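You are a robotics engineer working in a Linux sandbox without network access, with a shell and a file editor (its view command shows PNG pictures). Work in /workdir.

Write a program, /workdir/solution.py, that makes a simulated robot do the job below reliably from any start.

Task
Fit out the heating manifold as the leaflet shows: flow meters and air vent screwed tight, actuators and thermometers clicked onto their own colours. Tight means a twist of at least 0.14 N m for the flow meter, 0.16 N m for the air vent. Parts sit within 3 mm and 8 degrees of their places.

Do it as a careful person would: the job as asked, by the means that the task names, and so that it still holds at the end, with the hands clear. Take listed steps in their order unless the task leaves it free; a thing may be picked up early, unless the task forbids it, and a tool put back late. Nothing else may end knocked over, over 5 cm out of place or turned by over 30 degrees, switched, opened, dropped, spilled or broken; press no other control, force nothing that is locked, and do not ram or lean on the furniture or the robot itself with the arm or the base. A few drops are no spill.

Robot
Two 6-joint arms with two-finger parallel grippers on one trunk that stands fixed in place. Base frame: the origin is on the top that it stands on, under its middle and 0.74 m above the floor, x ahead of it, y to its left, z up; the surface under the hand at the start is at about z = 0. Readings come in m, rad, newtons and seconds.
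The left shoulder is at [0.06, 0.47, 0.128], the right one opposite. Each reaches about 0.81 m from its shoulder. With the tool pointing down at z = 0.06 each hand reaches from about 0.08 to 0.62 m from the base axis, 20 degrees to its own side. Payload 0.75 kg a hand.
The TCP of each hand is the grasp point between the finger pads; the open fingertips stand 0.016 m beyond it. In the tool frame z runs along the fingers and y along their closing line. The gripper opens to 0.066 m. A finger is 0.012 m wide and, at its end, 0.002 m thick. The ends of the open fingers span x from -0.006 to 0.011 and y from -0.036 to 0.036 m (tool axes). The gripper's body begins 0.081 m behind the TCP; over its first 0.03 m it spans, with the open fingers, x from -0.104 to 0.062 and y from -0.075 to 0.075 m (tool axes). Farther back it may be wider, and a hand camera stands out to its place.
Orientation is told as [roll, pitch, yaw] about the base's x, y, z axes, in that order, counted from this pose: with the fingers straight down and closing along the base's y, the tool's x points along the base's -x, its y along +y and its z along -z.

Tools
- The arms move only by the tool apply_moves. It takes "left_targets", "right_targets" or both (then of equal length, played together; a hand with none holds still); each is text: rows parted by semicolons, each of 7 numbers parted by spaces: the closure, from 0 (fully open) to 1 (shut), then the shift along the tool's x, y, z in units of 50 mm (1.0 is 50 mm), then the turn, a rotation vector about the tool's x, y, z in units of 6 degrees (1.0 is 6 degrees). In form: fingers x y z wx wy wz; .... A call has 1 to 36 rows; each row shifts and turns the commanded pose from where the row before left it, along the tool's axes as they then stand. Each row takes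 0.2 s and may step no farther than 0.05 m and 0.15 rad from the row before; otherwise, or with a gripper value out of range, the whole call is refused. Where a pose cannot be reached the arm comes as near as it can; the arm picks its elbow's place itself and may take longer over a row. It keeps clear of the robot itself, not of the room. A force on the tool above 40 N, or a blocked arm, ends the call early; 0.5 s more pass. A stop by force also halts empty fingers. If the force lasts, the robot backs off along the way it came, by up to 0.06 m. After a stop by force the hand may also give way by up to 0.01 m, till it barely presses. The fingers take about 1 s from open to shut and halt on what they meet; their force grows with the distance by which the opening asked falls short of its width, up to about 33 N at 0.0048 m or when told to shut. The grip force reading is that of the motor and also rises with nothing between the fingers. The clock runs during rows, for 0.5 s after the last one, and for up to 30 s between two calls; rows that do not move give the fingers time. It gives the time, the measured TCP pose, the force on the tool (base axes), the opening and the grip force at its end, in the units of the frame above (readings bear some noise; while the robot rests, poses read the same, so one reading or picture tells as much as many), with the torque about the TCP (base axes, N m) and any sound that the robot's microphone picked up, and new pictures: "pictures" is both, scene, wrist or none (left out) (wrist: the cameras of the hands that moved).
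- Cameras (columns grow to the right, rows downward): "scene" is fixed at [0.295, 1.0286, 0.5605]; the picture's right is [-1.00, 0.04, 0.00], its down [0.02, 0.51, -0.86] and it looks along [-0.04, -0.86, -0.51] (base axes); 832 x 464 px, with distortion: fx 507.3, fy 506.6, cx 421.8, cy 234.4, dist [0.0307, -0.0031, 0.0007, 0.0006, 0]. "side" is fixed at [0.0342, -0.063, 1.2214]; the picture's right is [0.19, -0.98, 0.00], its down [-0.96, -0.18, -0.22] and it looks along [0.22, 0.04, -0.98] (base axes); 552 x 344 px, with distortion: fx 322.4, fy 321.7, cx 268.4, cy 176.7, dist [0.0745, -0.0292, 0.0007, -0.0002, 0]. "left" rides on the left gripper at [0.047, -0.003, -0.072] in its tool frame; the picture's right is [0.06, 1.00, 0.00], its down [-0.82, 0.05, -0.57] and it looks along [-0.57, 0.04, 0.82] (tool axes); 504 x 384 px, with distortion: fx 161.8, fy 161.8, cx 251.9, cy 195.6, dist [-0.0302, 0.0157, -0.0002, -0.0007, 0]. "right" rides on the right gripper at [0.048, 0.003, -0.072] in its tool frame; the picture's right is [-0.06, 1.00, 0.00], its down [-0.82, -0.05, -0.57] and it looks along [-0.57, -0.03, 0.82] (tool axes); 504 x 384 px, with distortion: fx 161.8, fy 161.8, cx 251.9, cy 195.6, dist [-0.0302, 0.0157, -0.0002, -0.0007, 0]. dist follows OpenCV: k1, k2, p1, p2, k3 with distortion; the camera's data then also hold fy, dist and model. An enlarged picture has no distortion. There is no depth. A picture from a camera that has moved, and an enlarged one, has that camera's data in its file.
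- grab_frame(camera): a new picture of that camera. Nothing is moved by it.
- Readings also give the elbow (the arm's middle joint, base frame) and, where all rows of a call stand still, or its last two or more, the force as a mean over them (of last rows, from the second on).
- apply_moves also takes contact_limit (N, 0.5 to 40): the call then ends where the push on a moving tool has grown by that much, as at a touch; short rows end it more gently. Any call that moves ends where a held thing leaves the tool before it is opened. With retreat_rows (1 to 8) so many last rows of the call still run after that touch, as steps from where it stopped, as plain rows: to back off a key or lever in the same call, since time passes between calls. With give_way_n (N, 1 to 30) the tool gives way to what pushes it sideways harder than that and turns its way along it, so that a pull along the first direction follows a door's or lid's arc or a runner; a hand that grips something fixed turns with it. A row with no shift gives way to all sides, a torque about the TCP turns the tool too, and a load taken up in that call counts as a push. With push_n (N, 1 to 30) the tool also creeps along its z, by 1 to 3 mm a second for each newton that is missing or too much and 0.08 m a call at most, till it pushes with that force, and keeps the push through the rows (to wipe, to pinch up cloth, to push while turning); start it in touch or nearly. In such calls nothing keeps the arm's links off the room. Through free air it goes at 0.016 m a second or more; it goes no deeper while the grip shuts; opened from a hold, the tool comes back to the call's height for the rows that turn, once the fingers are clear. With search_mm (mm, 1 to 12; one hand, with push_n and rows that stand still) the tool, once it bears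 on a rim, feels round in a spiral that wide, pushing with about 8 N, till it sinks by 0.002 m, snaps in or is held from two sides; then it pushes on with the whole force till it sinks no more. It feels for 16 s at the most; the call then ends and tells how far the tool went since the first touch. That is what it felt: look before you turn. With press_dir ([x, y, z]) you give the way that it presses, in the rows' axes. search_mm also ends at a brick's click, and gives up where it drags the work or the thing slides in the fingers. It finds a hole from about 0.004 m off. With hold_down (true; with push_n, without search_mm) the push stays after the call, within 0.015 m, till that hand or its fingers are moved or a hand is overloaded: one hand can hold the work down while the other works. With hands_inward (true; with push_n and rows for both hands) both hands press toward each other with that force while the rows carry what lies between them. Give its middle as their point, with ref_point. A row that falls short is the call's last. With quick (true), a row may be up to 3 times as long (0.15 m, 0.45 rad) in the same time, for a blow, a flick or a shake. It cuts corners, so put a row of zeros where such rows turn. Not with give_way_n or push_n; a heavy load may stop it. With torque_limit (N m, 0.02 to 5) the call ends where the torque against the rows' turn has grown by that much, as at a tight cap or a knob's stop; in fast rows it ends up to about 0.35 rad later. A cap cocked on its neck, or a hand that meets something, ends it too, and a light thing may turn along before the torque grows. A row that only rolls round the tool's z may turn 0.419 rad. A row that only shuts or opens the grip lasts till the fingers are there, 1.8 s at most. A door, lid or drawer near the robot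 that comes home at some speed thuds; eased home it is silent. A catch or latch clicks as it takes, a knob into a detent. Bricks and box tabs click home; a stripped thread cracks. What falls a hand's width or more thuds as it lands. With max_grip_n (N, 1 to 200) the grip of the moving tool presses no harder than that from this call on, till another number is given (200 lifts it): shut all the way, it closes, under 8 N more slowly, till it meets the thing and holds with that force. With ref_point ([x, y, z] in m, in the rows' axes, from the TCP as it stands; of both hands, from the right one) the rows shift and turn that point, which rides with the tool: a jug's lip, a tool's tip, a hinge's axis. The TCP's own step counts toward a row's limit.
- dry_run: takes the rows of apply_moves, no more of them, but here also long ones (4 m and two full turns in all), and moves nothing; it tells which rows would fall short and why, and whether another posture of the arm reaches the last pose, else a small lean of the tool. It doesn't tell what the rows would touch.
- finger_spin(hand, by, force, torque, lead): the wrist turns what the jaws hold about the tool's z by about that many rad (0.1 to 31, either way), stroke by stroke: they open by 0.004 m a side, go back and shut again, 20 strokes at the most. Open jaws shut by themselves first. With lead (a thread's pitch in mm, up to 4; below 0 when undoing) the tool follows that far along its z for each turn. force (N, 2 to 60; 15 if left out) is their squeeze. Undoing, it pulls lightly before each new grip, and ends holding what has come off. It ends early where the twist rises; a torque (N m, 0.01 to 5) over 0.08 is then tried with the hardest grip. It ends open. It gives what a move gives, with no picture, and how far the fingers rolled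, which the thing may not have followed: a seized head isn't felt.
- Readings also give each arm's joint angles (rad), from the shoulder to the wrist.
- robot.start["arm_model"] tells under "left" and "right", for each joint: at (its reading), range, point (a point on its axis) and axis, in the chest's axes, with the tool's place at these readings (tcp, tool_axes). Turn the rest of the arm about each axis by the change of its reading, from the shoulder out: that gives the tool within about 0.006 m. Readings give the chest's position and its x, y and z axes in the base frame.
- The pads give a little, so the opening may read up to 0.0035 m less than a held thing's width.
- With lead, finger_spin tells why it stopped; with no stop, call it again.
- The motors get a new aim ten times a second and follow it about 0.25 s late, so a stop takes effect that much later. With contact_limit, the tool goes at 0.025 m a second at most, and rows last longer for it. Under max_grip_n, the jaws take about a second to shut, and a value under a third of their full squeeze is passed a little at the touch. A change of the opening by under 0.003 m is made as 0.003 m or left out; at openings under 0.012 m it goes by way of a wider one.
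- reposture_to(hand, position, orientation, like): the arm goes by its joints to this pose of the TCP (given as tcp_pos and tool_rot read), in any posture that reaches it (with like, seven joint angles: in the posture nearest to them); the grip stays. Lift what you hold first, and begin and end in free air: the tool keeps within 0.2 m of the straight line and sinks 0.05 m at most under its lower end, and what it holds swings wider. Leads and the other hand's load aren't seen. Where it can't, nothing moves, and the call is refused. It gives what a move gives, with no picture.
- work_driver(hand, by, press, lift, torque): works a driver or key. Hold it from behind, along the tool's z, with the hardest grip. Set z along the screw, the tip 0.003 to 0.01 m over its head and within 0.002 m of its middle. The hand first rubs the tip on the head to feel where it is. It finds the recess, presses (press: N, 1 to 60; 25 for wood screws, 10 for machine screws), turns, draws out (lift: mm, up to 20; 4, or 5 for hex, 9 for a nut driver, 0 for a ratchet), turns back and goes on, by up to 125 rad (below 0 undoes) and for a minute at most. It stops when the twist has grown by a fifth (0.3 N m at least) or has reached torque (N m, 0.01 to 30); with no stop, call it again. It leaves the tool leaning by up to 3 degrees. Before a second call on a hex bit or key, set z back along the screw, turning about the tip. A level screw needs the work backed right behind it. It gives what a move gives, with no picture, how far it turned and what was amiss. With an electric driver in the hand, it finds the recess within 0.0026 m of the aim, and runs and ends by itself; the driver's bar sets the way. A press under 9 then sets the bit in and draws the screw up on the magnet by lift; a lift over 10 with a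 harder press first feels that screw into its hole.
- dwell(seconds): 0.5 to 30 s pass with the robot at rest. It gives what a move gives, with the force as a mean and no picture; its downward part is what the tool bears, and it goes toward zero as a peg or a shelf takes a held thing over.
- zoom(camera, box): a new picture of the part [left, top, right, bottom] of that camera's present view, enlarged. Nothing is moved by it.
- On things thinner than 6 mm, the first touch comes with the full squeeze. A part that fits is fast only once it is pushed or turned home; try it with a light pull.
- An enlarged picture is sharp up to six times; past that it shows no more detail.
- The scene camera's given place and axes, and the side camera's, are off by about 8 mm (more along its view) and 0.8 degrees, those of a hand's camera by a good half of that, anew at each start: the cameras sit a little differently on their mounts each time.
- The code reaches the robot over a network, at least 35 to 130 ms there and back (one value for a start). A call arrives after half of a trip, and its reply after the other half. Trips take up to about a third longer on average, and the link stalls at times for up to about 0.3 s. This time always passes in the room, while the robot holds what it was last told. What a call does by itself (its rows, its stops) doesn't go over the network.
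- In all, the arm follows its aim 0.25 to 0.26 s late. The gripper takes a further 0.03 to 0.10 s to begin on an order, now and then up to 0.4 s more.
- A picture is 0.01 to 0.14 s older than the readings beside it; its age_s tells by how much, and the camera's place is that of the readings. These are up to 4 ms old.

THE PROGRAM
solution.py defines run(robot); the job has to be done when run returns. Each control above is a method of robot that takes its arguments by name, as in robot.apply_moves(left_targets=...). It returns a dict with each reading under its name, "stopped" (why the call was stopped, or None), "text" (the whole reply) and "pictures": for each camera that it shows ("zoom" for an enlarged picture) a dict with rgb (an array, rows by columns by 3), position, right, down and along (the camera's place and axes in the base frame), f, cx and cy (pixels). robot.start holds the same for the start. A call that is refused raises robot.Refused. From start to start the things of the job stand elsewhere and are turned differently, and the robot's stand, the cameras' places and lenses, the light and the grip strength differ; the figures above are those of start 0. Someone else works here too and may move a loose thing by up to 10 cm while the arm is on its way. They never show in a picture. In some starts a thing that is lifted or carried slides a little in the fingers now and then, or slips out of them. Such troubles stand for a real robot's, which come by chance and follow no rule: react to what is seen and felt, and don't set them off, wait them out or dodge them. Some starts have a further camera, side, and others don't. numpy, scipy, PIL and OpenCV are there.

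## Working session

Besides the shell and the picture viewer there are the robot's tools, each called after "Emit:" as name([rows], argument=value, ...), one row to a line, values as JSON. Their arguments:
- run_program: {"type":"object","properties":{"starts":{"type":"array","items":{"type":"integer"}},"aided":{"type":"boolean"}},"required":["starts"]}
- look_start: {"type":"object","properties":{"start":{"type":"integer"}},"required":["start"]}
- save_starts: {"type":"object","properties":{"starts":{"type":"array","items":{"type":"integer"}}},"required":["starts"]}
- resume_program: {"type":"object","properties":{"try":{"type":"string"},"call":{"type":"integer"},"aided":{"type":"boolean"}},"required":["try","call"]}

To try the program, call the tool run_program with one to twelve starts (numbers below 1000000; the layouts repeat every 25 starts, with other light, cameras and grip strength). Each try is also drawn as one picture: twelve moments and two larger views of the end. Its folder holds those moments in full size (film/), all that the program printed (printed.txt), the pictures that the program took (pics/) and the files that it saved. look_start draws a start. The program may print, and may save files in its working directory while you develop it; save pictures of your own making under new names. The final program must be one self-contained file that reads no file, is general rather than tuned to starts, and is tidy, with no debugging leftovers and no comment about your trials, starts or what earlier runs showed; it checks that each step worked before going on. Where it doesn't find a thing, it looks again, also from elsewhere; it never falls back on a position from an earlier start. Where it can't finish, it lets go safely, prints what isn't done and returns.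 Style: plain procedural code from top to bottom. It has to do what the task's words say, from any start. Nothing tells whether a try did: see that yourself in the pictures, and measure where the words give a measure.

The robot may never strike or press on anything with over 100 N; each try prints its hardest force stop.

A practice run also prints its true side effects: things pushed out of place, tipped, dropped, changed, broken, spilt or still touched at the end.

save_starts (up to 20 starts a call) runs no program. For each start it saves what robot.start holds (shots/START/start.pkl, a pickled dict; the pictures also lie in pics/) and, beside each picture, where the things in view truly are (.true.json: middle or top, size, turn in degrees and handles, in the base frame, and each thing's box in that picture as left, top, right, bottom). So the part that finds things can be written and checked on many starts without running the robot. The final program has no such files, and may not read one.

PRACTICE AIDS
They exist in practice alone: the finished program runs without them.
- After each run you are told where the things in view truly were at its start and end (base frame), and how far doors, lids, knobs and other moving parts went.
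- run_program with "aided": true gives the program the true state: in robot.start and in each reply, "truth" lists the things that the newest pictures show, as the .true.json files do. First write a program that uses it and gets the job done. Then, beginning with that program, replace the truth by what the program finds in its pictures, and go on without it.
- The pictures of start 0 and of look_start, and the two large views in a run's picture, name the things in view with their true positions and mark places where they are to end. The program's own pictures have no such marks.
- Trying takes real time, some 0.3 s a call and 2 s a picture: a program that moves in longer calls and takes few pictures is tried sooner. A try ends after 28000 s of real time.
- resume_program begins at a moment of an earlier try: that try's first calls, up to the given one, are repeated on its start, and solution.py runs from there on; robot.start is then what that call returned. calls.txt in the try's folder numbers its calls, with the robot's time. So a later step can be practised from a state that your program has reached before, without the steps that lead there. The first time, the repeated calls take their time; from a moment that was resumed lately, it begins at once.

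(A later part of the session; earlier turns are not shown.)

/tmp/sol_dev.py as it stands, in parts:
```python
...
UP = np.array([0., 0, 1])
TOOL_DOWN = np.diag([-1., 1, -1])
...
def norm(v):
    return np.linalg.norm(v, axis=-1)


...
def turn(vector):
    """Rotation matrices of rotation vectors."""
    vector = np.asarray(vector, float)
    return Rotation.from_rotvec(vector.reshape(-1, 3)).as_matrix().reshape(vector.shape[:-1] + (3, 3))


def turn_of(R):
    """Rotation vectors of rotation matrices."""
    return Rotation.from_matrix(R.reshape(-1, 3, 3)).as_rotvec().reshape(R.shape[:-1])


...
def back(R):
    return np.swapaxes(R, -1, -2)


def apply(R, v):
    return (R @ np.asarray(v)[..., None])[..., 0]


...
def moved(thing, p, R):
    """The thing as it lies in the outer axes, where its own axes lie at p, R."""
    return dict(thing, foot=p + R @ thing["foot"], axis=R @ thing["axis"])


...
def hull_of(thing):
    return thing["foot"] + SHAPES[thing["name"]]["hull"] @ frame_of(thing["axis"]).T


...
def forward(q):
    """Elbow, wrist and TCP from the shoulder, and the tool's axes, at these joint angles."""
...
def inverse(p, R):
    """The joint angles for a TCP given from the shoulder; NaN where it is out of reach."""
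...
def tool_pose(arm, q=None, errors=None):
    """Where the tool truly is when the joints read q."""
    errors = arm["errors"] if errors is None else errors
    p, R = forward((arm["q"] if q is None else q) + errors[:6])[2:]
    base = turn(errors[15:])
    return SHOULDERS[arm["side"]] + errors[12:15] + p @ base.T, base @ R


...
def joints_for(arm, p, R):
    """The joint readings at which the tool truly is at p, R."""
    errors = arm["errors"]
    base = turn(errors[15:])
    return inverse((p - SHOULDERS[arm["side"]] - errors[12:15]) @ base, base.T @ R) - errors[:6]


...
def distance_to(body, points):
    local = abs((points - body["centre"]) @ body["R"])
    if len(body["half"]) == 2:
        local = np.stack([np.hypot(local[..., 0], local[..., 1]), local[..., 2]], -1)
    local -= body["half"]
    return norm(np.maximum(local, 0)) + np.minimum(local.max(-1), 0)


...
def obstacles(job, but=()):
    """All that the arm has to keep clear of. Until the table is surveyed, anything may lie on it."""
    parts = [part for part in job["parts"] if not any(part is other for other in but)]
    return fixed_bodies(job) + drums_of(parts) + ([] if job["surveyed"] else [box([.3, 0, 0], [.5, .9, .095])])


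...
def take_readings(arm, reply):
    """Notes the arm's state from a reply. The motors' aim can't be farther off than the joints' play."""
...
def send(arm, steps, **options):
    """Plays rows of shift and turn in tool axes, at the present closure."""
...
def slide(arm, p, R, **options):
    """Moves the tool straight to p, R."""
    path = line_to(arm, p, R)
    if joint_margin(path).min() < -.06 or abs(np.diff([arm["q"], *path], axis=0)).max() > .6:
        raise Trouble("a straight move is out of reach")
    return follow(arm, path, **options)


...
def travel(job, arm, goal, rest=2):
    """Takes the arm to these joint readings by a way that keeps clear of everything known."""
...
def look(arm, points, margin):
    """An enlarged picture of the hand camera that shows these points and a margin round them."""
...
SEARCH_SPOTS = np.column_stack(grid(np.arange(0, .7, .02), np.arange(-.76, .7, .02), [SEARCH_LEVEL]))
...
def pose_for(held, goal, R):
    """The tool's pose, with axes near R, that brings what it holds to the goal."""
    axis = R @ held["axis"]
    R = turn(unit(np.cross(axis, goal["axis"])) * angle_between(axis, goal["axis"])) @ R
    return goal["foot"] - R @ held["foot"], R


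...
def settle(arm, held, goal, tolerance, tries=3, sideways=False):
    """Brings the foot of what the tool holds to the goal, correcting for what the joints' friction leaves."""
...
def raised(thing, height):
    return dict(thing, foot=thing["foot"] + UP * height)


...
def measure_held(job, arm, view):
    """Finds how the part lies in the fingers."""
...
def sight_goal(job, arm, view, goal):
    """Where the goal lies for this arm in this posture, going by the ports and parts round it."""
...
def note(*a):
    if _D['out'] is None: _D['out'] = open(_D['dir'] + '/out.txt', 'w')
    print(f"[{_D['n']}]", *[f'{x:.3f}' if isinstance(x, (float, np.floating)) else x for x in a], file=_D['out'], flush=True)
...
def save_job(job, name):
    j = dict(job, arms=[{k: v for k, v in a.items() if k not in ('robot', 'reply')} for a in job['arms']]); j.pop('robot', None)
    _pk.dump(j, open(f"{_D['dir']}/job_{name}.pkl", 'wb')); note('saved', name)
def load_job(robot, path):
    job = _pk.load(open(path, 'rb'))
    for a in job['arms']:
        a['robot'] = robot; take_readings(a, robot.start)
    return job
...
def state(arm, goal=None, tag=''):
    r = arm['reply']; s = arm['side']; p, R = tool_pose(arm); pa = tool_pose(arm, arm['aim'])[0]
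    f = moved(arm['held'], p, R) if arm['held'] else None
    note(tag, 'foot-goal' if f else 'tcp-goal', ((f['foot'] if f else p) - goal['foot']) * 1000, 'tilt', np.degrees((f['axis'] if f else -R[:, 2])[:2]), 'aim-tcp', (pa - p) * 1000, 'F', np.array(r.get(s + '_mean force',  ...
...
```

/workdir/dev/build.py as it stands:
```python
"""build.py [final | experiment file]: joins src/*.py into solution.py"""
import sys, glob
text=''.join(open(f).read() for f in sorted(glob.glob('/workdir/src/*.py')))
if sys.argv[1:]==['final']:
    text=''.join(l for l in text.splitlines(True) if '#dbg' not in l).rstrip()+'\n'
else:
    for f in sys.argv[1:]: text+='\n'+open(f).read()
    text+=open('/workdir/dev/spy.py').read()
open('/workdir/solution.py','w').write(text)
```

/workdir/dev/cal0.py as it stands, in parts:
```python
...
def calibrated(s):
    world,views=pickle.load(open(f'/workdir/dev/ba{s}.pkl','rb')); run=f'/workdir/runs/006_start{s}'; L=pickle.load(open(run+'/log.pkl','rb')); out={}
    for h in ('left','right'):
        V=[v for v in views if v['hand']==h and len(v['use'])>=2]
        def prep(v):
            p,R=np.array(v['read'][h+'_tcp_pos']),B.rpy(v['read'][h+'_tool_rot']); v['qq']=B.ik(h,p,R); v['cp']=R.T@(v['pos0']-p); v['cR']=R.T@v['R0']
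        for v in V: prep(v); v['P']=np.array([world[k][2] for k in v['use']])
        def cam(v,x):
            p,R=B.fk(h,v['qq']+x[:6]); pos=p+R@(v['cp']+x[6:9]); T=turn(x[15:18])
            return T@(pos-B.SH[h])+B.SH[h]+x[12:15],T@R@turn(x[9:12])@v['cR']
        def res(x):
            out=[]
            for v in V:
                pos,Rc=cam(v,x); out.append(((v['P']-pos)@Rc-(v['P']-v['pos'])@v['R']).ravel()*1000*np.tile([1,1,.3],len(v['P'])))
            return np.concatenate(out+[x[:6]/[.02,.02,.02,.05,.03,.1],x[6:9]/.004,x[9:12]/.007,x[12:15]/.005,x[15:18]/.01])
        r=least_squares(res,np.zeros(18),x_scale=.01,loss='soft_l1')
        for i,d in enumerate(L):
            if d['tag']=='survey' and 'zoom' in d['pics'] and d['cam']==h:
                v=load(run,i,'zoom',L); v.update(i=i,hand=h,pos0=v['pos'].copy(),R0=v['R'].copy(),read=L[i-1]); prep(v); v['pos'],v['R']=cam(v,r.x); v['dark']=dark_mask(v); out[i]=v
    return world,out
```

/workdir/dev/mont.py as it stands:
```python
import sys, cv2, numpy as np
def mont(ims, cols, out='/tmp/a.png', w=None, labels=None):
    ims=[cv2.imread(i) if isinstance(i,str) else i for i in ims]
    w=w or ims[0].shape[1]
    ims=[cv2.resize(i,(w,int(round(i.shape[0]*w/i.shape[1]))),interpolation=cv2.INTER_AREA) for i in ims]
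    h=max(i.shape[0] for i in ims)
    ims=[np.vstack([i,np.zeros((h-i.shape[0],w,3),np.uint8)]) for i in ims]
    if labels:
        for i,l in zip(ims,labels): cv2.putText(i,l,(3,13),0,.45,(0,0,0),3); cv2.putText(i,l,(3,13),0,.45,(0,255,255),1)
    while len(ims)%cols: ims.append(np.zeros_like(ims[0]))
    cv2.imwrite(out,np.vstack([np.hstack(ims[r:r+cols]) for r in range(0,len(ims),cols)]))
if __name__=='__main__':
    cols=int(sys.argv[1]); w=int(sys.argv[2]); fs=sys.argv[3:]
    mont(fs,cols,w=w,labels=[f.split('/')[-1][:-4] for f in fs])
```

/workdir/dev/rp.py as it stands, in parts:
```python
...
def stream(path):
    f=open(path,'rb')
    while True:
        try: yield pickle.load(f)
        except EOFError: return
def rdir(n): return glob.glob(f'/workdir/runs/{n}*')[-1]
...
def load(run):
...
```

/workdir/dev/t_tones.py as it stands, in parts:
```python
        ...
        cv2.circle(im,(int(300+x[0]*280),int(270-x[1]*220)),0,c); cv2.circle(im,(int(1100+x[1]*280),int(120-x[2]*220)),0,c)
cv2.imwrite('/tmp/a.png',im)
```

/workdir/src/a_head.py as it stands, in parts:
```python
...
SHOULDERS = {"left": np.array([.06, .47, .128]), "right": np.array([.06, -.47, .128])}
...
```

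```bash
cd /workdir; cat dev/t_aim.py | head -60; python3 - <<'E'
import pickle
f=open('/workdir/runs/015_start5/calls.pkl','rb')
c=[pickle.load(f) for _ in range(6)]
print(c[5][2]['text']); print(list(c[5][2].keys()))
E
```

```text
def levers(q):
    """per joint: gravity torque per unit weight at elbow, wrist, tcp, and tool x offset"""
    def hs(q):
        e,w,p,R=forward(q); return np.array([e[2],w[2],p[2],R[2,0]*.1])
    return np.array([(hs(q+1e-6*np.eye(6)[k])-hs(q))/1e-6 for k in range(6)])
def jw(q):
    w=forward(q)[1]; return np.array([(forward(q+1e-6*np.eye(6)[k])[1]-w)/1e-6 for k in range(3)])
def track(calls,side):
    r=calls[0][2]; a=dict(side=side,aim=None); take_readings(a,r); out=[]; prev=None
    for n,(name,k,r) in enumerate(calls):
        if name!='apply_moves' or side+'_targets' not in k: continue
        p=np.zeros(3); R=np.eye(3); steps=[]
        rows=[np.array(row.split(),float) for row in k[side+'_targets'].split(';')]
        for v in rows: p=p+R@v[1:4]*.05; R=R@turn(v[4:]*np.radians(6))
        q0=a['q'].copy(); take_readings(a,r); F=np.array(r.get(side+'_mean force',r[side+'_contact_force']))
        rest=0
        while rest<len(rows) and abs(rows[-1-rest][1:]).max()==0: rest+=1
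        out.append(dict(n=n,p=p,R=R,q=a['q'].copy(),q0=q0,F=F,M=np.array(r[side+'_moment']),rest=rest,rows=len(rows),text=r['text']))
    return out
data=[]
for r in ['013_start5','013_start1']+SETS:
    c=load(r)[0]
    for side in SHOULDERS:
        t=track(c,side)
        for a,b in zip(t,t[1:]):
            if min(a['rest'],b['rest'])>=1 and 'short' not in b['text'] and b['rows']<36 and a['rows']<36: data.append((a,b,levers(a['q']),levers(b['q']),jw(a['q'])@a['F'],jw(b['q'])@b['F']))
print(len(data))
def aim(q,L,tau,x):
    e=np.zeros(6); e[1]=L[1]@x[:4]; e[2]=L[2,1:]@x[4:7]; e[3]=L[3,2:]@x[7:9]; e[4]=L[4,2:]@x[9:11]; e[5]=L[5,3]*x[11]; e[:3]-=tau*x[12:15]; return q+e
def res(x):
    out=[]
    for a,b,La,Lb,ta,tb in data:
        p,R=forward(aim(a['q'],La,ta,x))[2:]; out.append(inverse(p+R@b['p'],R@b['R'])-aim(b['q'],Lb,tb,x))
    return np.nan_to_num(np.array(out))*1000
print('raw',np.median(abs(res(np.zeros(15))),0))
s=least_squares(lambda x:res(x).ravel(),np.zeros(15),loss='soft_l1',f_scale=2,x_scale=.01); np.set_printoptions(precision=4); print(s.x,1/s.x[12:]); np.set_printoptions(precision=2)
print('fit',np.median(abs(res(s.x)),0)); print(res(s.x)[:22])
print('---')
def res2(x,mode):
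    out=[]
    for a,b,La,Lb,ta,tb in data:
        p,R=forward(aim(a['q'],La,ta,x))[2:]; pm,Rm=forward(a['q'])[2:]
        if mode==1: g=p+Rm@b['p'],R@b['R']
        if mode==2: g=p+Rm@b['p'],Rm@b['R']
        if mode==3: g=pm+Rm@b['p'],Rm@b['R']
        if mode==4: g=pm+R@b['p'],R@b['R']
        out.append(inverse(*g)-aim(b['q'],Lb,tb,x))
    return np.nan_to_num(np.array(out))*1000
for mode in (1,2,3,4):
    s2=least_squares(lambda x:res2(x,mode).ravel(),np.zeros(15),loss='soft_l1',f_scale=2,x_scale=.01,max_nfev=8); print(mode,np.median(abs(res2(s2.x,mode)),0),s2.x*1000)
r=res(s.x); L=np.array([norm(d[1]['p']) for d in data]); A=np.array([norm(turn_of(d[1]['R'])) for d in data])
for lo,hi in ((0,.01),(.01,.05),(.05,.15),(.15,.3),(.3,1)):
    k=(L>=lo)&(L<hi); print(lo,hi,k.sum(),np.median(abs(r[k]),0))
print(data[16][1]['text'])
time_s: 238.9
left_tcp_pos: [0.2801, -0.0761, 0.113]
left_tool_rot: [0.131, -1.054, -2.171]
left_contact_force: [6.8, -9.6, 9.4]
left_mean force: [7.31, -9.66, 9.13]
left_moment: [-0.19, 0.19, -0.16]
left_finger_gap: 0.0234
left_gripper_force: 32.8
left_joint angles: [0.922, 0.6, 0.0, 1.421, 1.237, 0.963, -1.866]
left_elbow: [0.1921, 0.296, 0.3419]
right_tcp_pos: [0.2572, -0.4728, 0.3409]
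right_tool_rot: [0.007, -0.086, 0.004]
right_contact_force: [1.9, -1.5, -4.6]
right_mean force: [1.0, -0.61, -4.4]
right_moment: [0.06, -0.24, 0.04]
right_finger_gap: 0.066
right_gripper_force: 0.0
right_joint angles: [-0.023, -0.51, 0.0, 1.665, 0.01, 1.902, -0.024]
right_elbow: [-0.034, -0.4679, 0.419]
left joints allow a turn about the tool's z of: [1.047, -4.887]
chest position: [-0.0001, 0.0001, 0.1281]
chest axes: [[1.0, 0.0, 0.0001], [0.0, 1.0, 0.0], [-0.0001, 0.0, 1.0]]
['stopped', 'text', 'time_s', 'left_tcp_pos', 'left_tool_rot', 'left_contact_force', 'left_mean force', 'left_moment', 'left_finger_gap', 'left_gripper_force', 'left_joint angles', 'left_elbow', 'right_tcp_pos', 'right_tool_rot', 'right_contact_force', 'right_mean force', 'right_moment', 'right_finger_gap', 'right_gripper_force', 'right_joint angles', 'right_elbow', "left joints allow a turn about the tool's z of", 'chest position', 'chest axes', 'pictures']
```

```bash
cd /workdir; cat > dev/x3.py <<'E'
def raw(arm, aim, rows=1, rest=2, **k):
    p, R = forward(np.linspace(arm['aim'], aim, rows + 1))[2:]
    leg = np.hstack([apply(back(R[:-1]), p[1:] - p[:-1]), turn_of(back(R[:-1]) @ R[1:])])
    r = send(arm, np.vstack([leg, np.zeros((rest, 6))]), **k); arm['aim'] = aim; s = arm['side']
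    LOG.append((aim.copy(), arm['q'].copy(), np.array(r.get(s + '_mean force', r[s + '_contact_force'])), np.array(r[s + '_contact_force']), np.array(r[s + '_moment'])))
    return r
LOG = []
def run(robot):
    job = load_job(robot, '/workdir/runs/013_start5/job_hover.pkl'); arm = job['arms'][0]; goal = job['goal']
    goal = dict(goal, foot=goal['foot'] + UP * .001)
    v = look(arm, np.vstack([hull_of(moved(arm["held"], *tool_pose(arm))), hull_of(raised(goal, .007))]), .012)
    measure_held(job, arm, v); measure_held(job, arm, v); goal = sight_goal(job, arm, v, goal); job['goal'] = goal; save_job(job, 'hover')
    R = tool_pose(arm)[1]; state(arm, goal, 'start')
    slide(arm, *pose_for(arm['held'], raised(goal, .04), R), pace=.3, rest=2); state(arm, goal, 'up')
    a0 = arm['aim'].copy(); rng = np.random.default_rng(0); off = np.zeros(6)
    for k in range(70):
        off = np.clip(off + rng.normal(size=6) * [2, 5, 4, 3, 3, 3] / 1000, -.02, .02)
        raw(arm, a0 + off, rest=4)
    _pk.dump(LOG, open('log.pkl', 'wb'))
E
python3 dev/build.py dev/x3.py
```

```text
(no output)
```

Emit:
resume_program(try="013_start5", call=93)

```text
start 5: the program ran to its end; ended at 330 s after 72 calls; force stops 0; side effects: wr meter3 is still touched; picture: runs/018_start5/film.png
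truly, at the start (base frame, m): locking collar middle [0.507, 0.343, 0.007], turned -106.0 degrees; locking collar middle [0.365, 0.3, 0.007], turned 45.0 degrees; locking collar middle [0.438, 0.353, 0.007], turned -34.0 degrees; locking collar middle [0.409, 0.172, 0.007], turned -94.0 degrees; valve insert middle [0.326, -0.393, 0.016], turned -171.0 degrees; valve insert middle [0.067, -0.202, 0.016], turned 124.0 degrees; valve insert middle [0.239, -0.231, 0.016], turned 106.0 degrees; valve insert middle [0.482, -0.29, 0.016], turned -5.0 degrees; yellow actuator middle [0.026, -0.307, 0.02], turned 81.0 degrees; blue actuator middle [0.33, -0.323, 0.02], turned -11.0 degrees; green actuator middle [0.198, -0.556, 0.02], turned -80.0 degrees; orange actuator middle [0.342, -0.234, 0.02], turned 96.0 degrees; flow meter middle [0.286, 0.498, 0.011], turned -170.0 degrees; flow meter middle [0.034, 0.218, 0.011], turned 160.0 degrees; flow meter middle [0.315, 0.304, 0.011], turned -25.0 degrees; flow meter middle [0.376, 0.524, 0.011], turned -23.0 degrees
truly, at the end (base frame, m): locking collar middle [0.507, 0.343, 0.007], turned -106.0 degrees; locking collar middle [0.365, 0.3, 0.007], turned 45.0 degrees; locking collar middle [0.438, 0.353, 0.007], turned -34.0 degrees; locking collar middle [0.409, 0.172, 0.007], turned -94.0 degrees; valve insert middle [0.326, -0.393, 0.016], turned -171.0 degrees; valve insert middle [0.067, -0.202, 0.016], turned 124.0 degrees; valve insert middle [0.239, -0.231, 0.016], turned 106.0 degrees; valve insert middle [0.482, -0.29, 0.016], turned -5.0 degrees; yellow actuator middle [0.026, -0.307, 0.02], turned 81.0 degrees; blue actuator middle [0.33, -0.323, 0.02], turned -11.0 degrees; green actuator middle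 [0.198, -0.556, 0.02], turned -80.0 degrees; orange actuator middle [0.342, -0.234, 0.02], turned 96.0 degrees; flow meter middle [0.286, 0.498, 0.011], turned -170.0 degrees; flow meter middle [0.034, 0.218, 0.011], turned 160.0 degrees; flow meter middle [0.315, 0.304, 0.011], turned -25.0 degrees; flow meter middle [0.296, -0.082, 0.153], turned 62.0 degrees
```

```bash
cd /workdir; cat runs/018*/out.txt | cut -c1-250; cat > dev/t_fine.py <<'E'
import matplotlib; matplotlib.use('Agg'); import matplotlib.pyplot as plt
L=pickle.load(open(rdir(sys.argv[1])+'/log.pkl','rb')); A,Q,F,F1,M=[np.array(c) for c in zip(*L)]
def jac(q):
    p,R=forward(q)[2:]; P,Rs=forward(q+1e-6*np.eye(6))[2:]
    return np.hstack([P-p,turn_of(Rs@R.T)])/1e-6
def jw(q):
    w=forward(q)[1]; return (forward(q+1e-6*np.eye(6))[1]-w)/1e-6
T=np.array([jac(q)@np.r_[f,m] for q,f,m in zip(Q,F,M)]); T2=np.array([jw(q)@f for q,f in zip(Q,F)]); E=(A-Q)*1000
fig,ax=plt.subplots(3,6,figsize=(18,8))
for i in range(6):
    ax[0,i].plot((A[:,i]-A[0,i])*1000,(Q[:,i]-A[0,i])*1000,'.-',lw=.5); ax[1,i].plot(E[:,i],T[:,i],'.'); ax[2,i].plot(E[:,i],T2[:,i],'.')
    X=np.column_stack([F,M,np.ones(len(F))]); c=np.linalg.lstsq(X,E[:,i],rcond=None)[0]; print(i,c,np.std(X@c-E[:,i]).round(2),np.std(E[:,i]).round(2),'J',jac(Q[0])[i])
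plt.tight_layout(); plt.savefig('/tmp/a.png',dpi=80)
E
./rx dev/t_fine.py 018
```

```text
[1]   held 0.846 318 [-2.15  0.16  2.38] [-0.01  0.55  0.01] sd [  5.34   3.12   0.06  22.87  31.07 999.25]
[1]   held 0.846 318 [-0.01  0.01  0.01] [-0.   -0.01  0.01] sd [  6.01   3.39   0.06  22.95  30.83 999.25]
[1]   goal 0.728 280 [-0.32 -0.44  0.26 -3.08 -0.93 -3.39] sd [0.12 0.25 0.13]
[1] saved hover
[1] start foot-goal [-5.27 -1.31 24.38] tilt [-1.28 -1.75] aim-tcp [ 1.19 -0.23 -2.57] F [-0.7  0.2  2.8] M [ 0.12  0.02 -0.26] gap 23.400 t 217.200
[2] up foot-goal [ 0.43  0.05 34.68] tilt [ 0.1  -0.61] aim-tcp [ 1.01 -0.13  6.61] F [-3.61  3.54 -2.71] M [ 0.07 -0.25  0.21] gap 23.400 t 219.200
[72] real s 98.985 cpu 1.397Traceback (most recent call last):
  File "<string>", line 5, in <module>
    exec(compile(open(sys.argv[0]).read(),sys.argv[0],'exec'))
    ~~~~^^^^^^^^^^^^^^^^^^^^^^^^^^^^^^^^^^^^^^^^^^^^^^^^^^^^^^
  File "dev/t_fine.py", line 1, in <module>
    import matplotlib; matplotlib.use('Agg'); import matplotlib.pyplot as plt
    ^^^^^^^^^^^^^^^^^
ModuleNotFoundError: No module named 'matplotlib'
```

```bash
cd /workdir; cat >> dev/mont.py <<'E'
def plot(x,y,title='',line=False,size=260):
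    im=np.full((size,size,3),255,np.uint8); x,y=np.array(x,float),np.array(y,float)
    u=np.int32(np.column_stack([20+(x-x.min())/(np.ptp(x)+1e-9)*(size-30),size-20-(y-y.min())/(np.ptp(y)+1e-9)*(size-45)]))
    if line: cv2.polylines(im,[u],False,(200,180,150),1)
    for p in u: cv2.circle(im,tuple(map(int,p)),2,(160,0,0),-1)
    cv2.putText(im,f'{title} y {y.min():.2f}..{y.max():.2f}',(3,12),0,.4,(0,0,0)); cv2.putText(im,f'x {x.min():.1f}..{x.max():.1f}',(3,size-4),0,.4,(0,0,0)); cv2.rectangle(im,(0,0),(size,size),(0,0,0)); return im
E
cat > dev/t_fine.py <<'E'
from mont import plot
L=pickle.load(open(rdir(sys.argv[1])+'/log.pkl','rb')); A,Q,F,F1,M=[np.array(c) for c in zip(*L)]
def jac(q):
    p,R=forward(q)[2:]; P,Rs=forward(q+1e-6*np.eye(6))[2:]
    return np.hstack([P-p,turn_of(Rs@R.T)])/1e-6
def jw(q):
    w=forward(q)[1]; return (forward(q+1e-6*np.eye(6))[1]-w)/1e-6
T=np.array([jac(q)@np.r_[f,m] for q,f,m in zip(Q,F,M)]); T2=np.array([jw(q)@f for q,f in zip(Q,F)]); E=(A-Q)*1000
ims=[plot((A[:,i]-A[0,i])*1000,(Q[:,i]-A[0,i])*1000,f'q{i} vs aim',True) for i in range(6)]+[plot(E[:,i],T[:,i],'JtW vs lag') for i in range(6)]+[plot(E[:,i],T2[:,i],'JwF vs lag') for i in range(6)]
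for i in range(6):
    X=np.column_stack([F,M,np.ones(len(F))]); c=np.linalg.lstsq(X,E[:,i],rcond=None)[0]; print(i,c,np.std(X@c-E[:,i]).round(2),np.std(E[:,i]).round(2),'J',jac(Q[0])[i])
mont(ims,6)
E
./rx dev/t_fine.py 018
```

```text
0 [-3.05 -2.48 -0.02 -4.76 -3.19 -8.35 -2.12] 1.49 1.8 J [0.54 0.22 0.   0.   0.   1.  ]
1 [  1.19   1.64   3.1  -17.45  -6.16  -4.21  -3.77] 2.03 5.06 J [ 0.01 -0.01 -0.57  0.79  0.61 -0.  ]
2 [-1.46 -1.45  1.69  1.38  2.22  4.49  4.35] 3.79 4.55 J [-0.13  0.16 -0.35  0.79  0.61 -0.  ]
3 [-1.1  -1.09  0.02 15.33 20.5  10.96  1.37] 3.13 3.5 J [ 0.03  0.09 -0.15  0.58 -0.75 -0.33]
4 [  1.49   0.83  -0.34 -10.85  -8.31   1.01  -4.26] 2.75 3.11 J [-0.18  0.09  0.02  0.16  0.51 -0.85]
5 [ 0.12  0.56 -0.74 -2.17  5.07 -2.61  2.77] 4.21 4.72 J [ 0.    0.    0.   -0.43 -0.74 -0.52]
```

View /tmp/a.png

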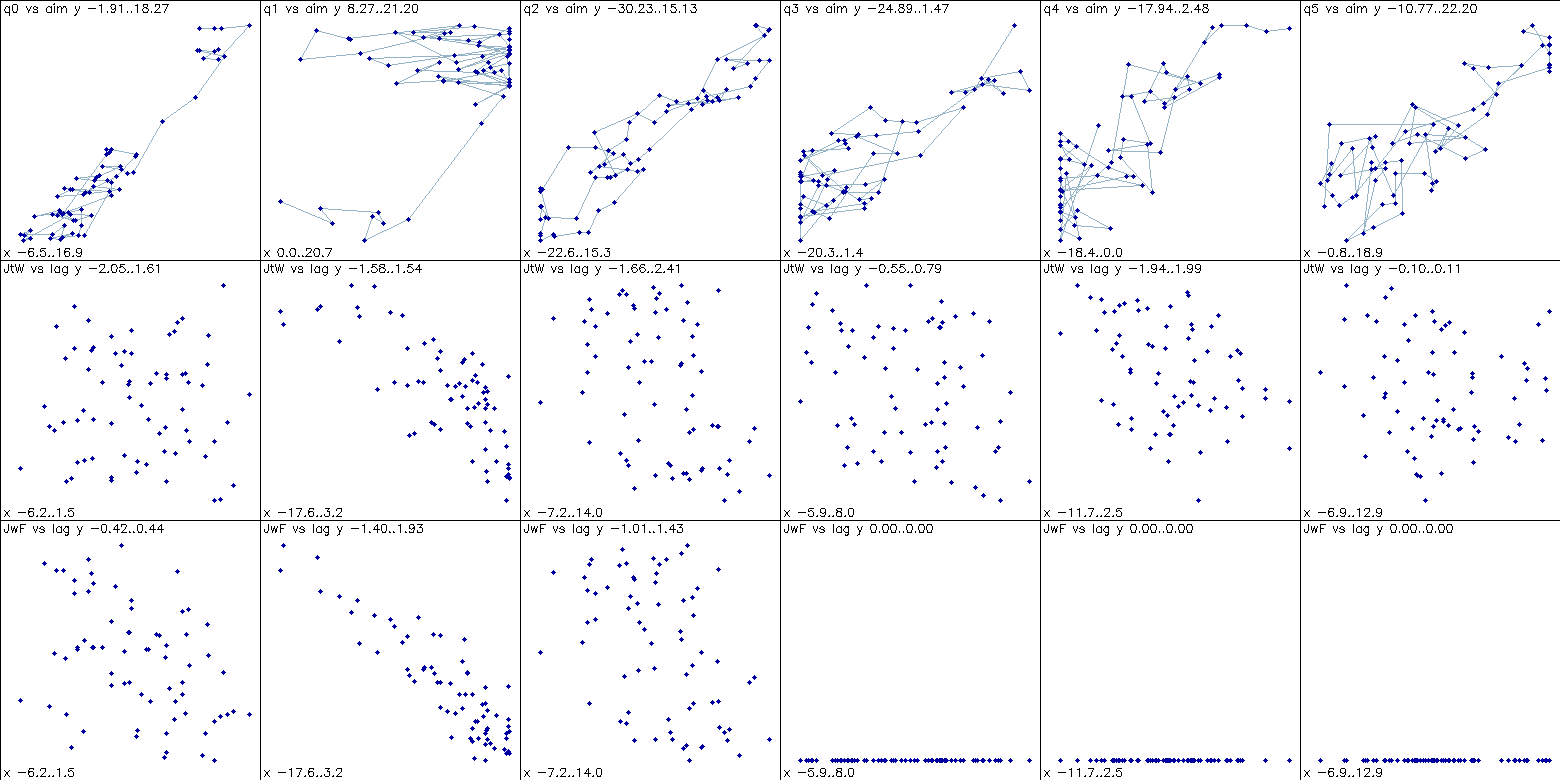

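```bash
cd /workdir; cat > dev/t_fine2.py <<'E'
from mont import plot
L=pickle.load(open(rdir(sys.argv[1])+'/log.pkl','rb')); A,Q,F,F1,M=[np.array(c) for c in zip(*L)]
calls=[c for c in stream(rdir(sys.argv[1])+'/calls.pkl')][-len(L):]
rows=np.array([np.array(c[1]['left_targets'].split(';')[0].split(),float)[1:] for c in calls])
for qz in (1e-6,.001,.01,.02,.05,.1):
    p,R=forward(A[0])[2:]; out=[A[0]]
    for v in rows[1:]:
        v=np.round(v/qz)*qz; p=p+R@v[:3]*.05; R=R@turn(v[3:]*np.radians(6)); out.append(inverse(p,R))
    print(qz,np.std((np.array(out)-Q)*1000,0))
pa,Ra=forward(A)[2:]; pq,Rq=forward(Q)[2:]; e=np.hstack([pq-pa,turn_of(Rq@back(Ra))])*1000
ims=[plot(np.arange(len(e)),e[:,i],'cart lag %d'%i,True) for i in range(6)]+[plot(np.arange(len(e)),(Q-A)[:,i]*1000,'q-aim %d'%i,True) for i in range(6)]
mont(ims,6)
print(np.hstack([np.diff(A,axis=0),np.diff(Q,axis=0)])[20:36]*1000)
print(np.array([c[2]['left_joint angles'] for c in calls[20:24]])*1000, Q[20:24]*1000)
E
./rx dev/t_fine2.py 018
```

```text
1e-06 [1.8  5.05 4.55 3.5  3.11 4.72]
0.001 [1.79 5.03 4.56 3.48 3.13 4.67]
0.01 [1.8  5.89 5.86 4.39 3.47 6.49]
0.02 [ 3.08  6.57 11.84  5.77  5.49  6.8 ]
0.05 [5.32 5.31 8.19 5.71 7.05 9.01]
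0.1 [ 9.16 12.39 13.    8.    7.73 10.11]
[[-2.85  1.29 -2.27  0.   -3.13  0.81  0.15 -0.08  0.97 -2.74 -0.59  0.94]
 [ 0.72  4.65 -0.06  3.13  4.21  1.5  -0.08 -0.22 -0.02  4.9  -0.18 -4.37]
 [-4.73  0.    1.36  1.27  1.11  0.   -2.36  1.34 -2.22  1.58  5.25 -2.69]
 [ 0.64 -1.79 -7.61 -0.33 -2.41  0.    0.15 -0.26 -5.15 -0.56 -0.41  0.54]
 [-0.58  0.42 -3.4  -1.53 -0.03 -4.46  0.28 -0.31 -8.17  0.74  0.02 -2.51]
 [ 0.6  -0.53 -4.74 -2.54  1.54 -0.89  0.42  0.61 -1.37  1.38  3.56 -4.64]
 [-1.06 -1.18  7.27  0.    0.26 -4.46 -0.31 -0.54  0.7   0.28 -0.84 -5.79]
 [ 3.29  3.09  4.27  0.14  2.75  1.11 -0.08 -0.63  0.94 -0.59 -0.99  3.56]
 [ 1.23 -0.76 -5.9   3.09 -5.8  -0.72  0.94  0.72 -1.43  0.83  1.76 -3.04]
 [-0.41 -5.21  2.45 -0.6  -1.31  1.56 -1.39 -0.7   1.38 -1.2  -9.34  3.56]
 [-0.95  5.98  1.41 -1.42 -4.15 -3.92  0.1  -0.02  1.73 -3.92 -4.22  3.16]
 [ 2.17 -0.25 -1.13  4.93  0.   -1.76  0.48  1.57 -2.37  1.05  1.07 -6.01]
 [-0.95  0.25 -2.65 -1.84  0.    2.19 -0.33 -1.38  2.08  1.43 -2.3   1.38]
 [ 1.61 -2.38  0.65 -3.88  0.    4.13  0.13  0.52 -2.09  4.49  1.39 -3.65]
 [ 0.27  2.38 -3.15  1.74  0.    1.7   0.92  0.99 -0.56 -2.49  0.08  1.36]
 [-0.01 -2.81 -3.47  9.2   0.   -6.05  1.58  0.51 -1.72  2.44  2.47  6.53]]
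[[  909.   611.     0.  1323.  1140.  1059. -1758.]
 [  909.   611.     0.  1323.  1141.  1059. -1758.]
 [  909.   611.     0.  1323.  1138.  1059. -1754.]
 [  913.   611.     0.  1323.  1138.  1063. -1754.]] [[ -910.02   610.96  1323.06 -1141.4   1060.    1758.66]
 [ -909.87   610.88  1324.03 -1144.15  1059.41  1759.6 ]
 [ -909.95   610.66  1324.01 -1139.24  1059.23  1755.23]
 [ -912.31   612.    1321.8  -1137.66  1064.48  1752.54]]
```

View /tmp/a.png

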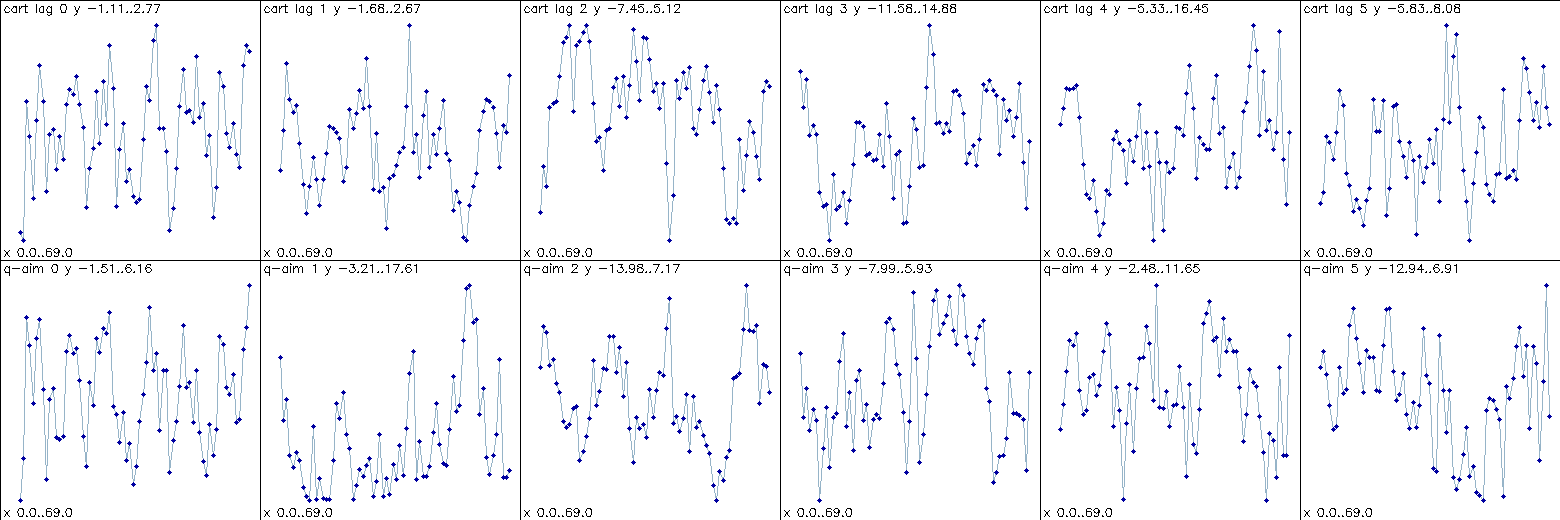

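```bash
cd /workdir; cat > dev/x3.py <<'E'
def raw(arm, aim, rows=1, rest=2, **k):
    p, R = forward(np.linspace(arm['aim'], aim, rows + 1))[2:]
    leg = np.hstack([apply(back(R[:-1]), p[1:] - p[:-1]), turn_of(back(R[:-1]) @ R[1:])])
    r = send(arm, np.vstack([leg, np.zeros((rest, 6))]), **k); arm['aim'] = aim; s = arm['side']
    LOG.append((aim.copy(), arm['q'].copy(), np.array(r.get(s + '_mean force', r[s + '_contact_force'])), np.array(r[s + '_contact_force']), np.array(r[s + '_moment'])))
    return r
LOG = []
def run(robot):
    job = load_job(robot, '/workdir/runs/018_start5/job_hover.pkl'); arm = job['arms'][0]; goal = job['goal']
    R = tool_pose(arm)[1]; R = pose_for(arm['held'], goal, R)[1]
    for dx, dy in ((0, 0), (.001, 0), (0, .001), (-.001, 0), (0, -.001), (.002, 0), (0, .002), (-.002, 0), (0, -.002), (0, 0)):
        g = dict(goal, foot=goal['foot'] + [dx, dy, 0])
        settle(arm, arm['held'], raised(g, .023), .002, 3)
        if dx == dy == 0:
            v = look(arm, np.vstack([hull_of(moved(arm["held"], *tool_pose(arm))), hull_of(raised(goal, .007))]), .012)
            measure_held(job, arm, v); g = goal = sight_goal(job, arm, v, goal)
        settle(arm, arm['held'], raised(g, .016), .0005, 5, True); state(arm, goal, f'== {dx} {dy} above')
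        a0 = arm['aim'].copy(); q0 = arm['q'].copy()
        for h in (.011, .007, .001):
            raw(arm, joints_for(arm, *pose_for(arm['held'], raised(g, h), R)) + a0 - q0, rows=3); state(arm, goal, f'h{h}')
        raw(arm, joints_for(arm, *pose_for(arm['held'], raised(g, .03), R)) + a0 - q0, rows=5); state(arm, goal, 'out')
        take_readings(arm, arm['reply'])
E
python3 dev/build.py dev/x3.py
```

```text
(no output)
```

Emit:
resume_program(try="013_start5", call=93)

```text
start 5: the program ran to its end; ended at 337 s after 94 calls; force stops 0; side effects: wr meter3 is still touched; picture: runs/019_start5/film.png
truly, at the start (base frame, m): locking collar middle [0.507, 0.343, 0.007], turned -106.0 degrees; locking collar middle [0.365, 0.3, 0.007], turned 45.0 degrees; locking collar middle [0.438, 0.353, 0.007], turned -34.0 degrees; locking collar middle [0.409, 0.172, 0.007], turned -94.0 degrees; valve insert middle [0.326, -0.393, 0.016], turned -171.0 degrees; valve insert middle [0.067, -0.202, 0.016], turned 124.0 degrees; valve insert middle [0.239, -0.231, 0.016], turned 106.0 degrees; valve insert middle [0.482, -0.29, 0.016], turned -5.0 degrees; yellow actuator middle [0.026, -0.307, 0.02], turned 81.0 degrees; blue actuator middle [0.33, -0.323, 0.02], turned -11.0 degrees; green actuator middle [0.198, -0.556, 0.02], turned -80.0 degrees; orange actuator middle [0.342, -0.234, 0.02], turned 96.0 degrees; flow meter middle [0.286, 0.498, 0.011], turned -170.0 degrees; flow meter middle [0.034, 0.218, 0.011], turned 160.0 degrees; flow meter middle [0.315, 0.304, 0.011], turned -25.0 degrees; flow meter middle [0.376, 0.524, 0.011], turned -23.0 degrees
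truly, at the end (base frame, m): locking collar middle [0.507, 0.343, 0.007], turned -106.0 degrees; locking collar middle [0.365, 0.3, 0.007], turned 45.0 degrees; locking collar middle [0.438, 0.353, 0.007], turned -34.0 degrees; locking collar middle [0.409, 0.172, 0.007], turned -94.0 degrees; valve insert middle [0.326, -0.393, 0.016], turned -171.0 degrees; valve insert middle [0.067, -0.202, 0.016], turned 124.0 degrees; valve insert middle [0.239, -0.231, 0.016], turned 106.0 degrees; valve insert middle [0.482, -0.29, 0.016], turned -5.0 degrees; yellow actuator middle [0.026, -0.307, 0.02], turned 81.0 degrees; blue actuator middle [0.33, -0.323, 0.02], turned -11.0 degrees; green actuator middle [0.198, -0.556, 0.02], turned -80.0 degrees; orange actuator middle [0.342, -0.234, 0.02], turned 96.0 degrees; flow meter middle [0.286, 0.498, 0.011], turned -170.0 degrees; flow meter middle [0.034, 0.218, 0.011], turned 160.0 degrees; flow meter middle [0.315, 0.304, 0.011], turned -25.0 degrees; flow meter middle [0.28, -0.079, 0.124], turned 57.0 degrees
```

```bash
cd /workdir; grep -v settle runs/019*/out.txt | sed 's/aim-tcp.*F/F/; s/ M .*//; s/foot-goal//' | cut -c1-150
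```

```text
[4]   held 0.843 340 [-0.02  0.03  0.05] [-0.02 -0.04  0.04] sd [  6.02   3.44   0.06   6.87   3.37 999.96]
[4]   goal 0.708 293 [-0.2  -0.26  0.29 -2.2  -0.88 -5.26] sd [0.13 0.24 0.1 ]
[6] == 0 0 above  [ 0.16 -0.47 16.29] tilt [-0.07  0.07] F [-0.6 -0.6  2.3]
[7] h0.011  [-0.23  1.22 11.12] tilt [-0.08  0.02] F [ 2.89 -3.18  1.8 ]
[8] h0.007  [ 0.52  0.39 10.14] tilt [-0.28  0.25] F [ 0.78 -0.28  2.95]
[9] h0.001  [0.54 0.46 4.29] tilt [-0.18  0.2 ] F [1.08 1.19 4.54]
[10] out  [-0.66  2.03 12.21] tilt [ 0.91 -1.32] F [ 1.58 -3.   -6.71]
[14] == 0.001 0 above  [ 1.09  0.15 18.18] tilt [0.03 0.13] F [-5.4  5.7  0.6]
[15] h0.011  [ 1.01  0.76 12.22] tilt [-0.33 -0.09] F [-5.36  6.5   0.89]
[16] h0.007  [0.82 0.91 7.83] tilt [-0.35 -0.21] F [-4.8   6.01  1.73]
[17] h0.001  [0.56 0.62 4.57] tilt [-0.14 -0.28] F [-5.66 10.08  4.45]
[18] out  [ 0.95 -0.44 13.36] tilt [ 0.82 -1.43] F [ 0.99 -2.48 -6.37]
[22] == 0 0.001 above  [-0.36  0.97 20.11] tilt [-0.38  0.45] F [ 1.3 -1.   2.2]
[23] h0.011  [-0.47  0.37 12.3 ] tilt [0.25 0.21] F [ 1.12 -0.34  3.08]
[24] h0.007  [-0.08  0.99  8.22] tilt [0.36 0.07] F [0.36 0.39 3.06]
[25] h0.001  [0.42 0.72 4.55] tilt [0.24 0.17] F [ 1.99 -0.24  4.71]
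[26] out  [0.45 2.39 7.86] tilt [ 1.22 -1.51] F [ 4.44 -8.36 -9.26]
[31] == -0.001 0 above  [-1.13 -0.37 14.21] tilt [-0.33  0.04] F [ 0.2 -1.   2.2]
[32] h0.011  [-1.99  0.35 13.42] tilt [ 0.36 -0.1 ] F [-6.59  8.69  3.41]
[33] h0.007  [-1.82 -0.34 12.86] tilt [0.57 0.26] F [-3.9   6.9   6.38]
[34] h0.001  [-1.53 -1.   12.89] tilt [0.82 0.95] F [1.58 1.45 9.9 ]
[35] out  [-2.34  1.89 13.56] tilt [ 1.33 -1.48] F [-1.11  0.77 -4.61]
[43] == 0 -0.001 above  [-0.35 -1.34 16.37] tilt [-0.17  0.14] F [-2.2  3.3 -0.3]
[44] h0.011  [-0.15 -1.86 16.74] tilt [-0.08  0.36] F [-0.38  0.96  2.69]
[45] h0.007  [ 0.21 -2.43 13.38] tilt [-0.07  0.43] F [ 1.28 -0.58  3.29]
[46] h0.001  [ 0.3  -2.64 13.43] tilt [0.21 1.18] F [ 2.96 -1.58  6.6 ]
[47] out  [-0.8   0.11 15.17] tilt [ 1.3  -1.26] F [ 1.28 -2.59 -6.64]
[53] == 0.002 0 above  [ 0.48  0.51 14.64] tilt [-0.14 -0.09] F [ 1.9 -3.1 -1.6]
[54] h0.011  [ 1.37  0.64 14.65] tilt [-0.31  0.04] F [-2.43  2.37  0.82]
[55] h0.007  [ 1.82  0.28 14.24] tilt [-0.42  0.42] F [-2.27  2.53  2.32]
[56] h0.001  [ 2.23 -1.2  13.42] tilt [-0.27  0.97] F [0.53 0.97 5.58]
[57] out  [ 2.01  0.39 16.85] tilt [ 1.02 -1.14] F [ 1.28 -2.31 -6.4 ]
[63] == 0 0.002 above  [-0.33  2.53 14.84] tilt [ 0.32 -0.43] F [ 2.7 -1.9 -1.8]
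[64] h0.011  [ 0.49  1.95 14.92] tilt [-0.45  0.  ] F [ 1.79 -1.68  0.56]
[65] h0.007  [ 0.44  1.69 13.22] tilt [-0.58  0.4 ] F [ 2.35 -2.04  2.1 ]
[66] h0.001  [ 0.86  1.53 11.39] tilt [-0.79  0.73] F [ 0.63 -0.69  2.74]
[67] out  [-0.06  2.89 19.8 ] tilt [ 0.6 -1. ] F [ 1.07 -2.66 -6.6 ]
[73] == -0.002 0 above  [-2.12  0.15 15.49] tilt [-0.08  0.15] F [-0.1  1.3 -2.1]
[74] h0.011  [-1.79 -0.58 15.81] tilt [-0.31  0.39] F [-0.92  1.49 -0.74]
[75] h0.007  [-0.44 -1.38 16.31] tilt [-0.59  0.61] F [ 1.29 -0.82  1.36]
[76] h0.001  [ 0.56 -2.84 13.01] tilt [-0.78  1.06] F [-1.91  4.    3.5 ]
[77] out  [-0.99 -0.77 20.94] tilt [ 0.59 -0.65] F [ 1.23 -2.49 -6.64]
[81] == 0 -0.002 above  [ 0.02 -1.76 16.97] tilt [-0.02  0.16] F [-0.8  1.2  2.7]
[82] h0.011  [-0.42 -1.81 13.09] tilt [ 0.21 -0.06] F [-5.43  6.89  3.66]
[83] h0.007  [-0.34 -2.53 13.09] tilt [0.09 0.39] F [-1.6   2.62  6.14]
[84] h0.001  [-0.36 -3.42 13.28] tilt [0.26 1.  ] F [-0.75  4.04  9.72]
[85] out  [-1.4  -0.33 13.99] tilt [ 1.19 -1.54] F [-0.8   0.85 -4.95]
[88]   held 0.799 345 [-0.24  0.02  1.03] [-0.35 -3.71  0.64] sd [  5.5    3.36   0.07  26.03  57.82 997.98]
[88]   goal 0.733 288 [ 0.01 -0.26  0.4  -1.41 -1.65 -4.01] sd [0.13 0.25 0.11]
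[90] == 0 0 above  [ 0.13 -0.31 20.01] tilt [-0.22  0.18] F [-0.3  1.8  0.8]
[91] h0.011  [ 0.8   0.01 11.01] tilt [-0.46  0.03] F [0.12 0.47 3.73]
[92] h0.007  [ 0.8  -0.   11.01] tilt [-0.07  0.55] F [0.95 0.98 6.85]
[93] h0.001  [ 0.54  0.13 10.93] tilt [0.12 0.84] F [-3.53  8.18  9.48]
[94] out  [ 0.07  2.47 10.  ] tilt [ 0.91 -1.6 ] F [ 2.23 -3.4  -5.66]
[94] real s 107.069 cpu 1.589
```

```bash
cd /workdir; cat > dev/x5.py <<'E'
def raw(arm, aim, rows=1, rest=2, **k):
    p, R = forward(np.linspace(arm['aim'], aim, rows + 1))[2:]
    leg = np.hstack([apply(back(R[:-1]), p[1:] - p[:-1]), turn_of(back(R[:-1]) @ R[1:])])
    r = send(arm, np.vstack([leg, np.zeros((rest, 6))]), **k); arm['aim'] = aim; s = arm['side']
    LOG.append((aim.copy(), arm['q'].copy(), np.array(r.get(s + '_mean force', r[s + '_contact_force'])), np.array(r[s + '_contact_force']), np.array(r[s + '_moment'])))
    return r
LOG = []
def run(robot):
    job = load_job(robot, '/workdir/runs/018_start5/job_hover.pkl'); arm = job['arms'][1]
    room = np.min([distance_to(b, SEARCH_SPOTS) for b in obstacles(job)], 0); d = norm(SEARCH_SPOTS - SHOULDERS['right'])
    spot = SEARCH_SPOTS[np.where((abs(d - .42) < .05) & (SEARCH_SPOTS[:, 1] > -.68), room, 0).argmax()] * [1, 1, 0]; note(spot, room.max())
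    K = np.array([43, 265, 227, 10, 37, 10.]); rng = np.random.default_rng(0); arm['closure'] = 1.; out = []
    for lean in ([0, 0, 0], [.6, 0, 0], [0, -.7, 0], [-.45, -.45, 0]):
        R = turn(np.array(lean, float)) @ TOOL_DOWN; tip = np.array([.003, 0, .016])
        travel(job, arm, joints_for(arm, spot + UP * .06 - R @ tip, R))
        slide(arm, spot + UP * .02 - R @ tip, R, pace=.2); slide(arm, spot + UP * .006 - R @ tip, R, pace=.2)
        q0 = joints_for(arm, spot - R @ tip, R); base = q0 + arm['aim'] - arm['q']
        P, Rs = tool_pose(arm, q0 + 1e-6 * np.eye(6)); J = (P + Rs @ tip - spot) / 1e-6
        LOG.clear()
        for f in (0, 3, 6, 9, 12, 15, 18, 21, 24):
            raw(arm, base + J @ [0, 0, -f] / K, rows=3, rest=4); p, R1 = tool_pose(arm)
            note(lean, f, 'tip', (p + R1 @ tip - spot) * 1000, 'dq', (arm['q'] - q0) * 1000, 'cmd', (arm['aim'] - base) * 1000, 'F', LOG[-1][2])
        for k in range(8):
            raw(arm, base + J @ [*rng.normal(size=2) * 3, -20] / K, rows=3, rest=4)
        out.append((J, q0, base, list(LOG)))
        raw(arm, base, rows=5); slide(arm, spot + UP * .06 - R @ tip, R, pace=.3)
    _pk.dump(out, open('log.pkl', 'wb'))
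E
python3 dev/build.py dev/x5.py
```

```text
(no output)
```

Emit:
resume_program(try="013_start5", call=93)

```text
start 5: the program ran to its end; ended at 396 s after 89 calls; force stops 3, the hardest at 53 N; side effects: wr meter3 is still touched; picture: runs/020_start5/film.png
truly, at the start (base frame, m): locking collar middle [0.507, 0.343, 0.007], turned -106.0 degrees; locking collar middle [0.365, 0.3, 0.007], turned 45.0 degrees; locking collar middle [0.438, 0.353, 0.007], turned -34.0 degrees; locking collar middle [0.409, 0.172, 0.007], turned -94.0 degrees; valve insert middle [0.326, -0.393, 0.016], turned -171.0 degrees; valve insert middle [0.067, -0.202, 0.016], turned 124.0 degrees; valve insert middle [0.239, -0.231, 0.016], turned 106.0 degrees; valve insert middle [0.482, -0.29, 0.016], turned -5.0 degrees; yellow actuator middle [0.026, -0.307, 0.02], turned 81.0 degrees; blue actuator middle [0.33, -0.323, 0.02], turned -11.0 degrees; green actuator middle [0.198, -0.556, 0.02], turned -80.0 degrees; orange actuator middle [0.342, -0.234, 0.02], turned 96.0 degrees; flow meter middle [0.286, 0.498, 0.011], turned -170.0 degrees; flow meter middle [0.034, 0.218, 0.011], turned 160.0 degrees; flow meter middle [0.315, 0.304, 0.011], turned -25.0 degrees; flow meter middle [0.376, 0.524, 0.011], turned -23.0 degrees
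truly, at the end (base frame, m): locking collar middle [0.507, 0.343, 0.007], turned -106.0 degrees; locking collar middle [0.365, 0.3, 0.007], turned 45.0 degrees; locking collar middle [0.438, 0.353, 0.007], turned -34.0 degrees; locking collar middle [0.409, 0.172, 0.007], turned -94.0 degrees; valve insert middle [0.326, -0.393, 0.016], turned -171.0 degrees; valve insert middle [0.067, -0.202, 0.016], turned 124.0 degrees; valve insert middle [0.239, -0.231, 0.016], turned 106.0 degrees; valve insert middle [0.482, -0.29, 0.016], turned -5.0 degrees; yellow actuator middle [0.026, -0.307, 0.02], turned 81.0 degrees; blue actuator middle [0.33, -0.323, 0.02], turned -11.0 degrees; green actuator middle [0.198, -0.556, 0.02], turned -80.0 degrees; orange actuator middle [0.342, -0.234, 0.02], turned 96.0 degrees; flow meter middle [0.286, 0.498, 0.011], turned -170.0 degrees; flow meter middle [0.034, 0.218, 0.011], turned 160.0 degrees; flow meter middle [0.315, 0.304, 0.011], turned -25.0 degrees; flow meter middle [0.273, -0.083, 0.137], turned 61.0 degrees
```

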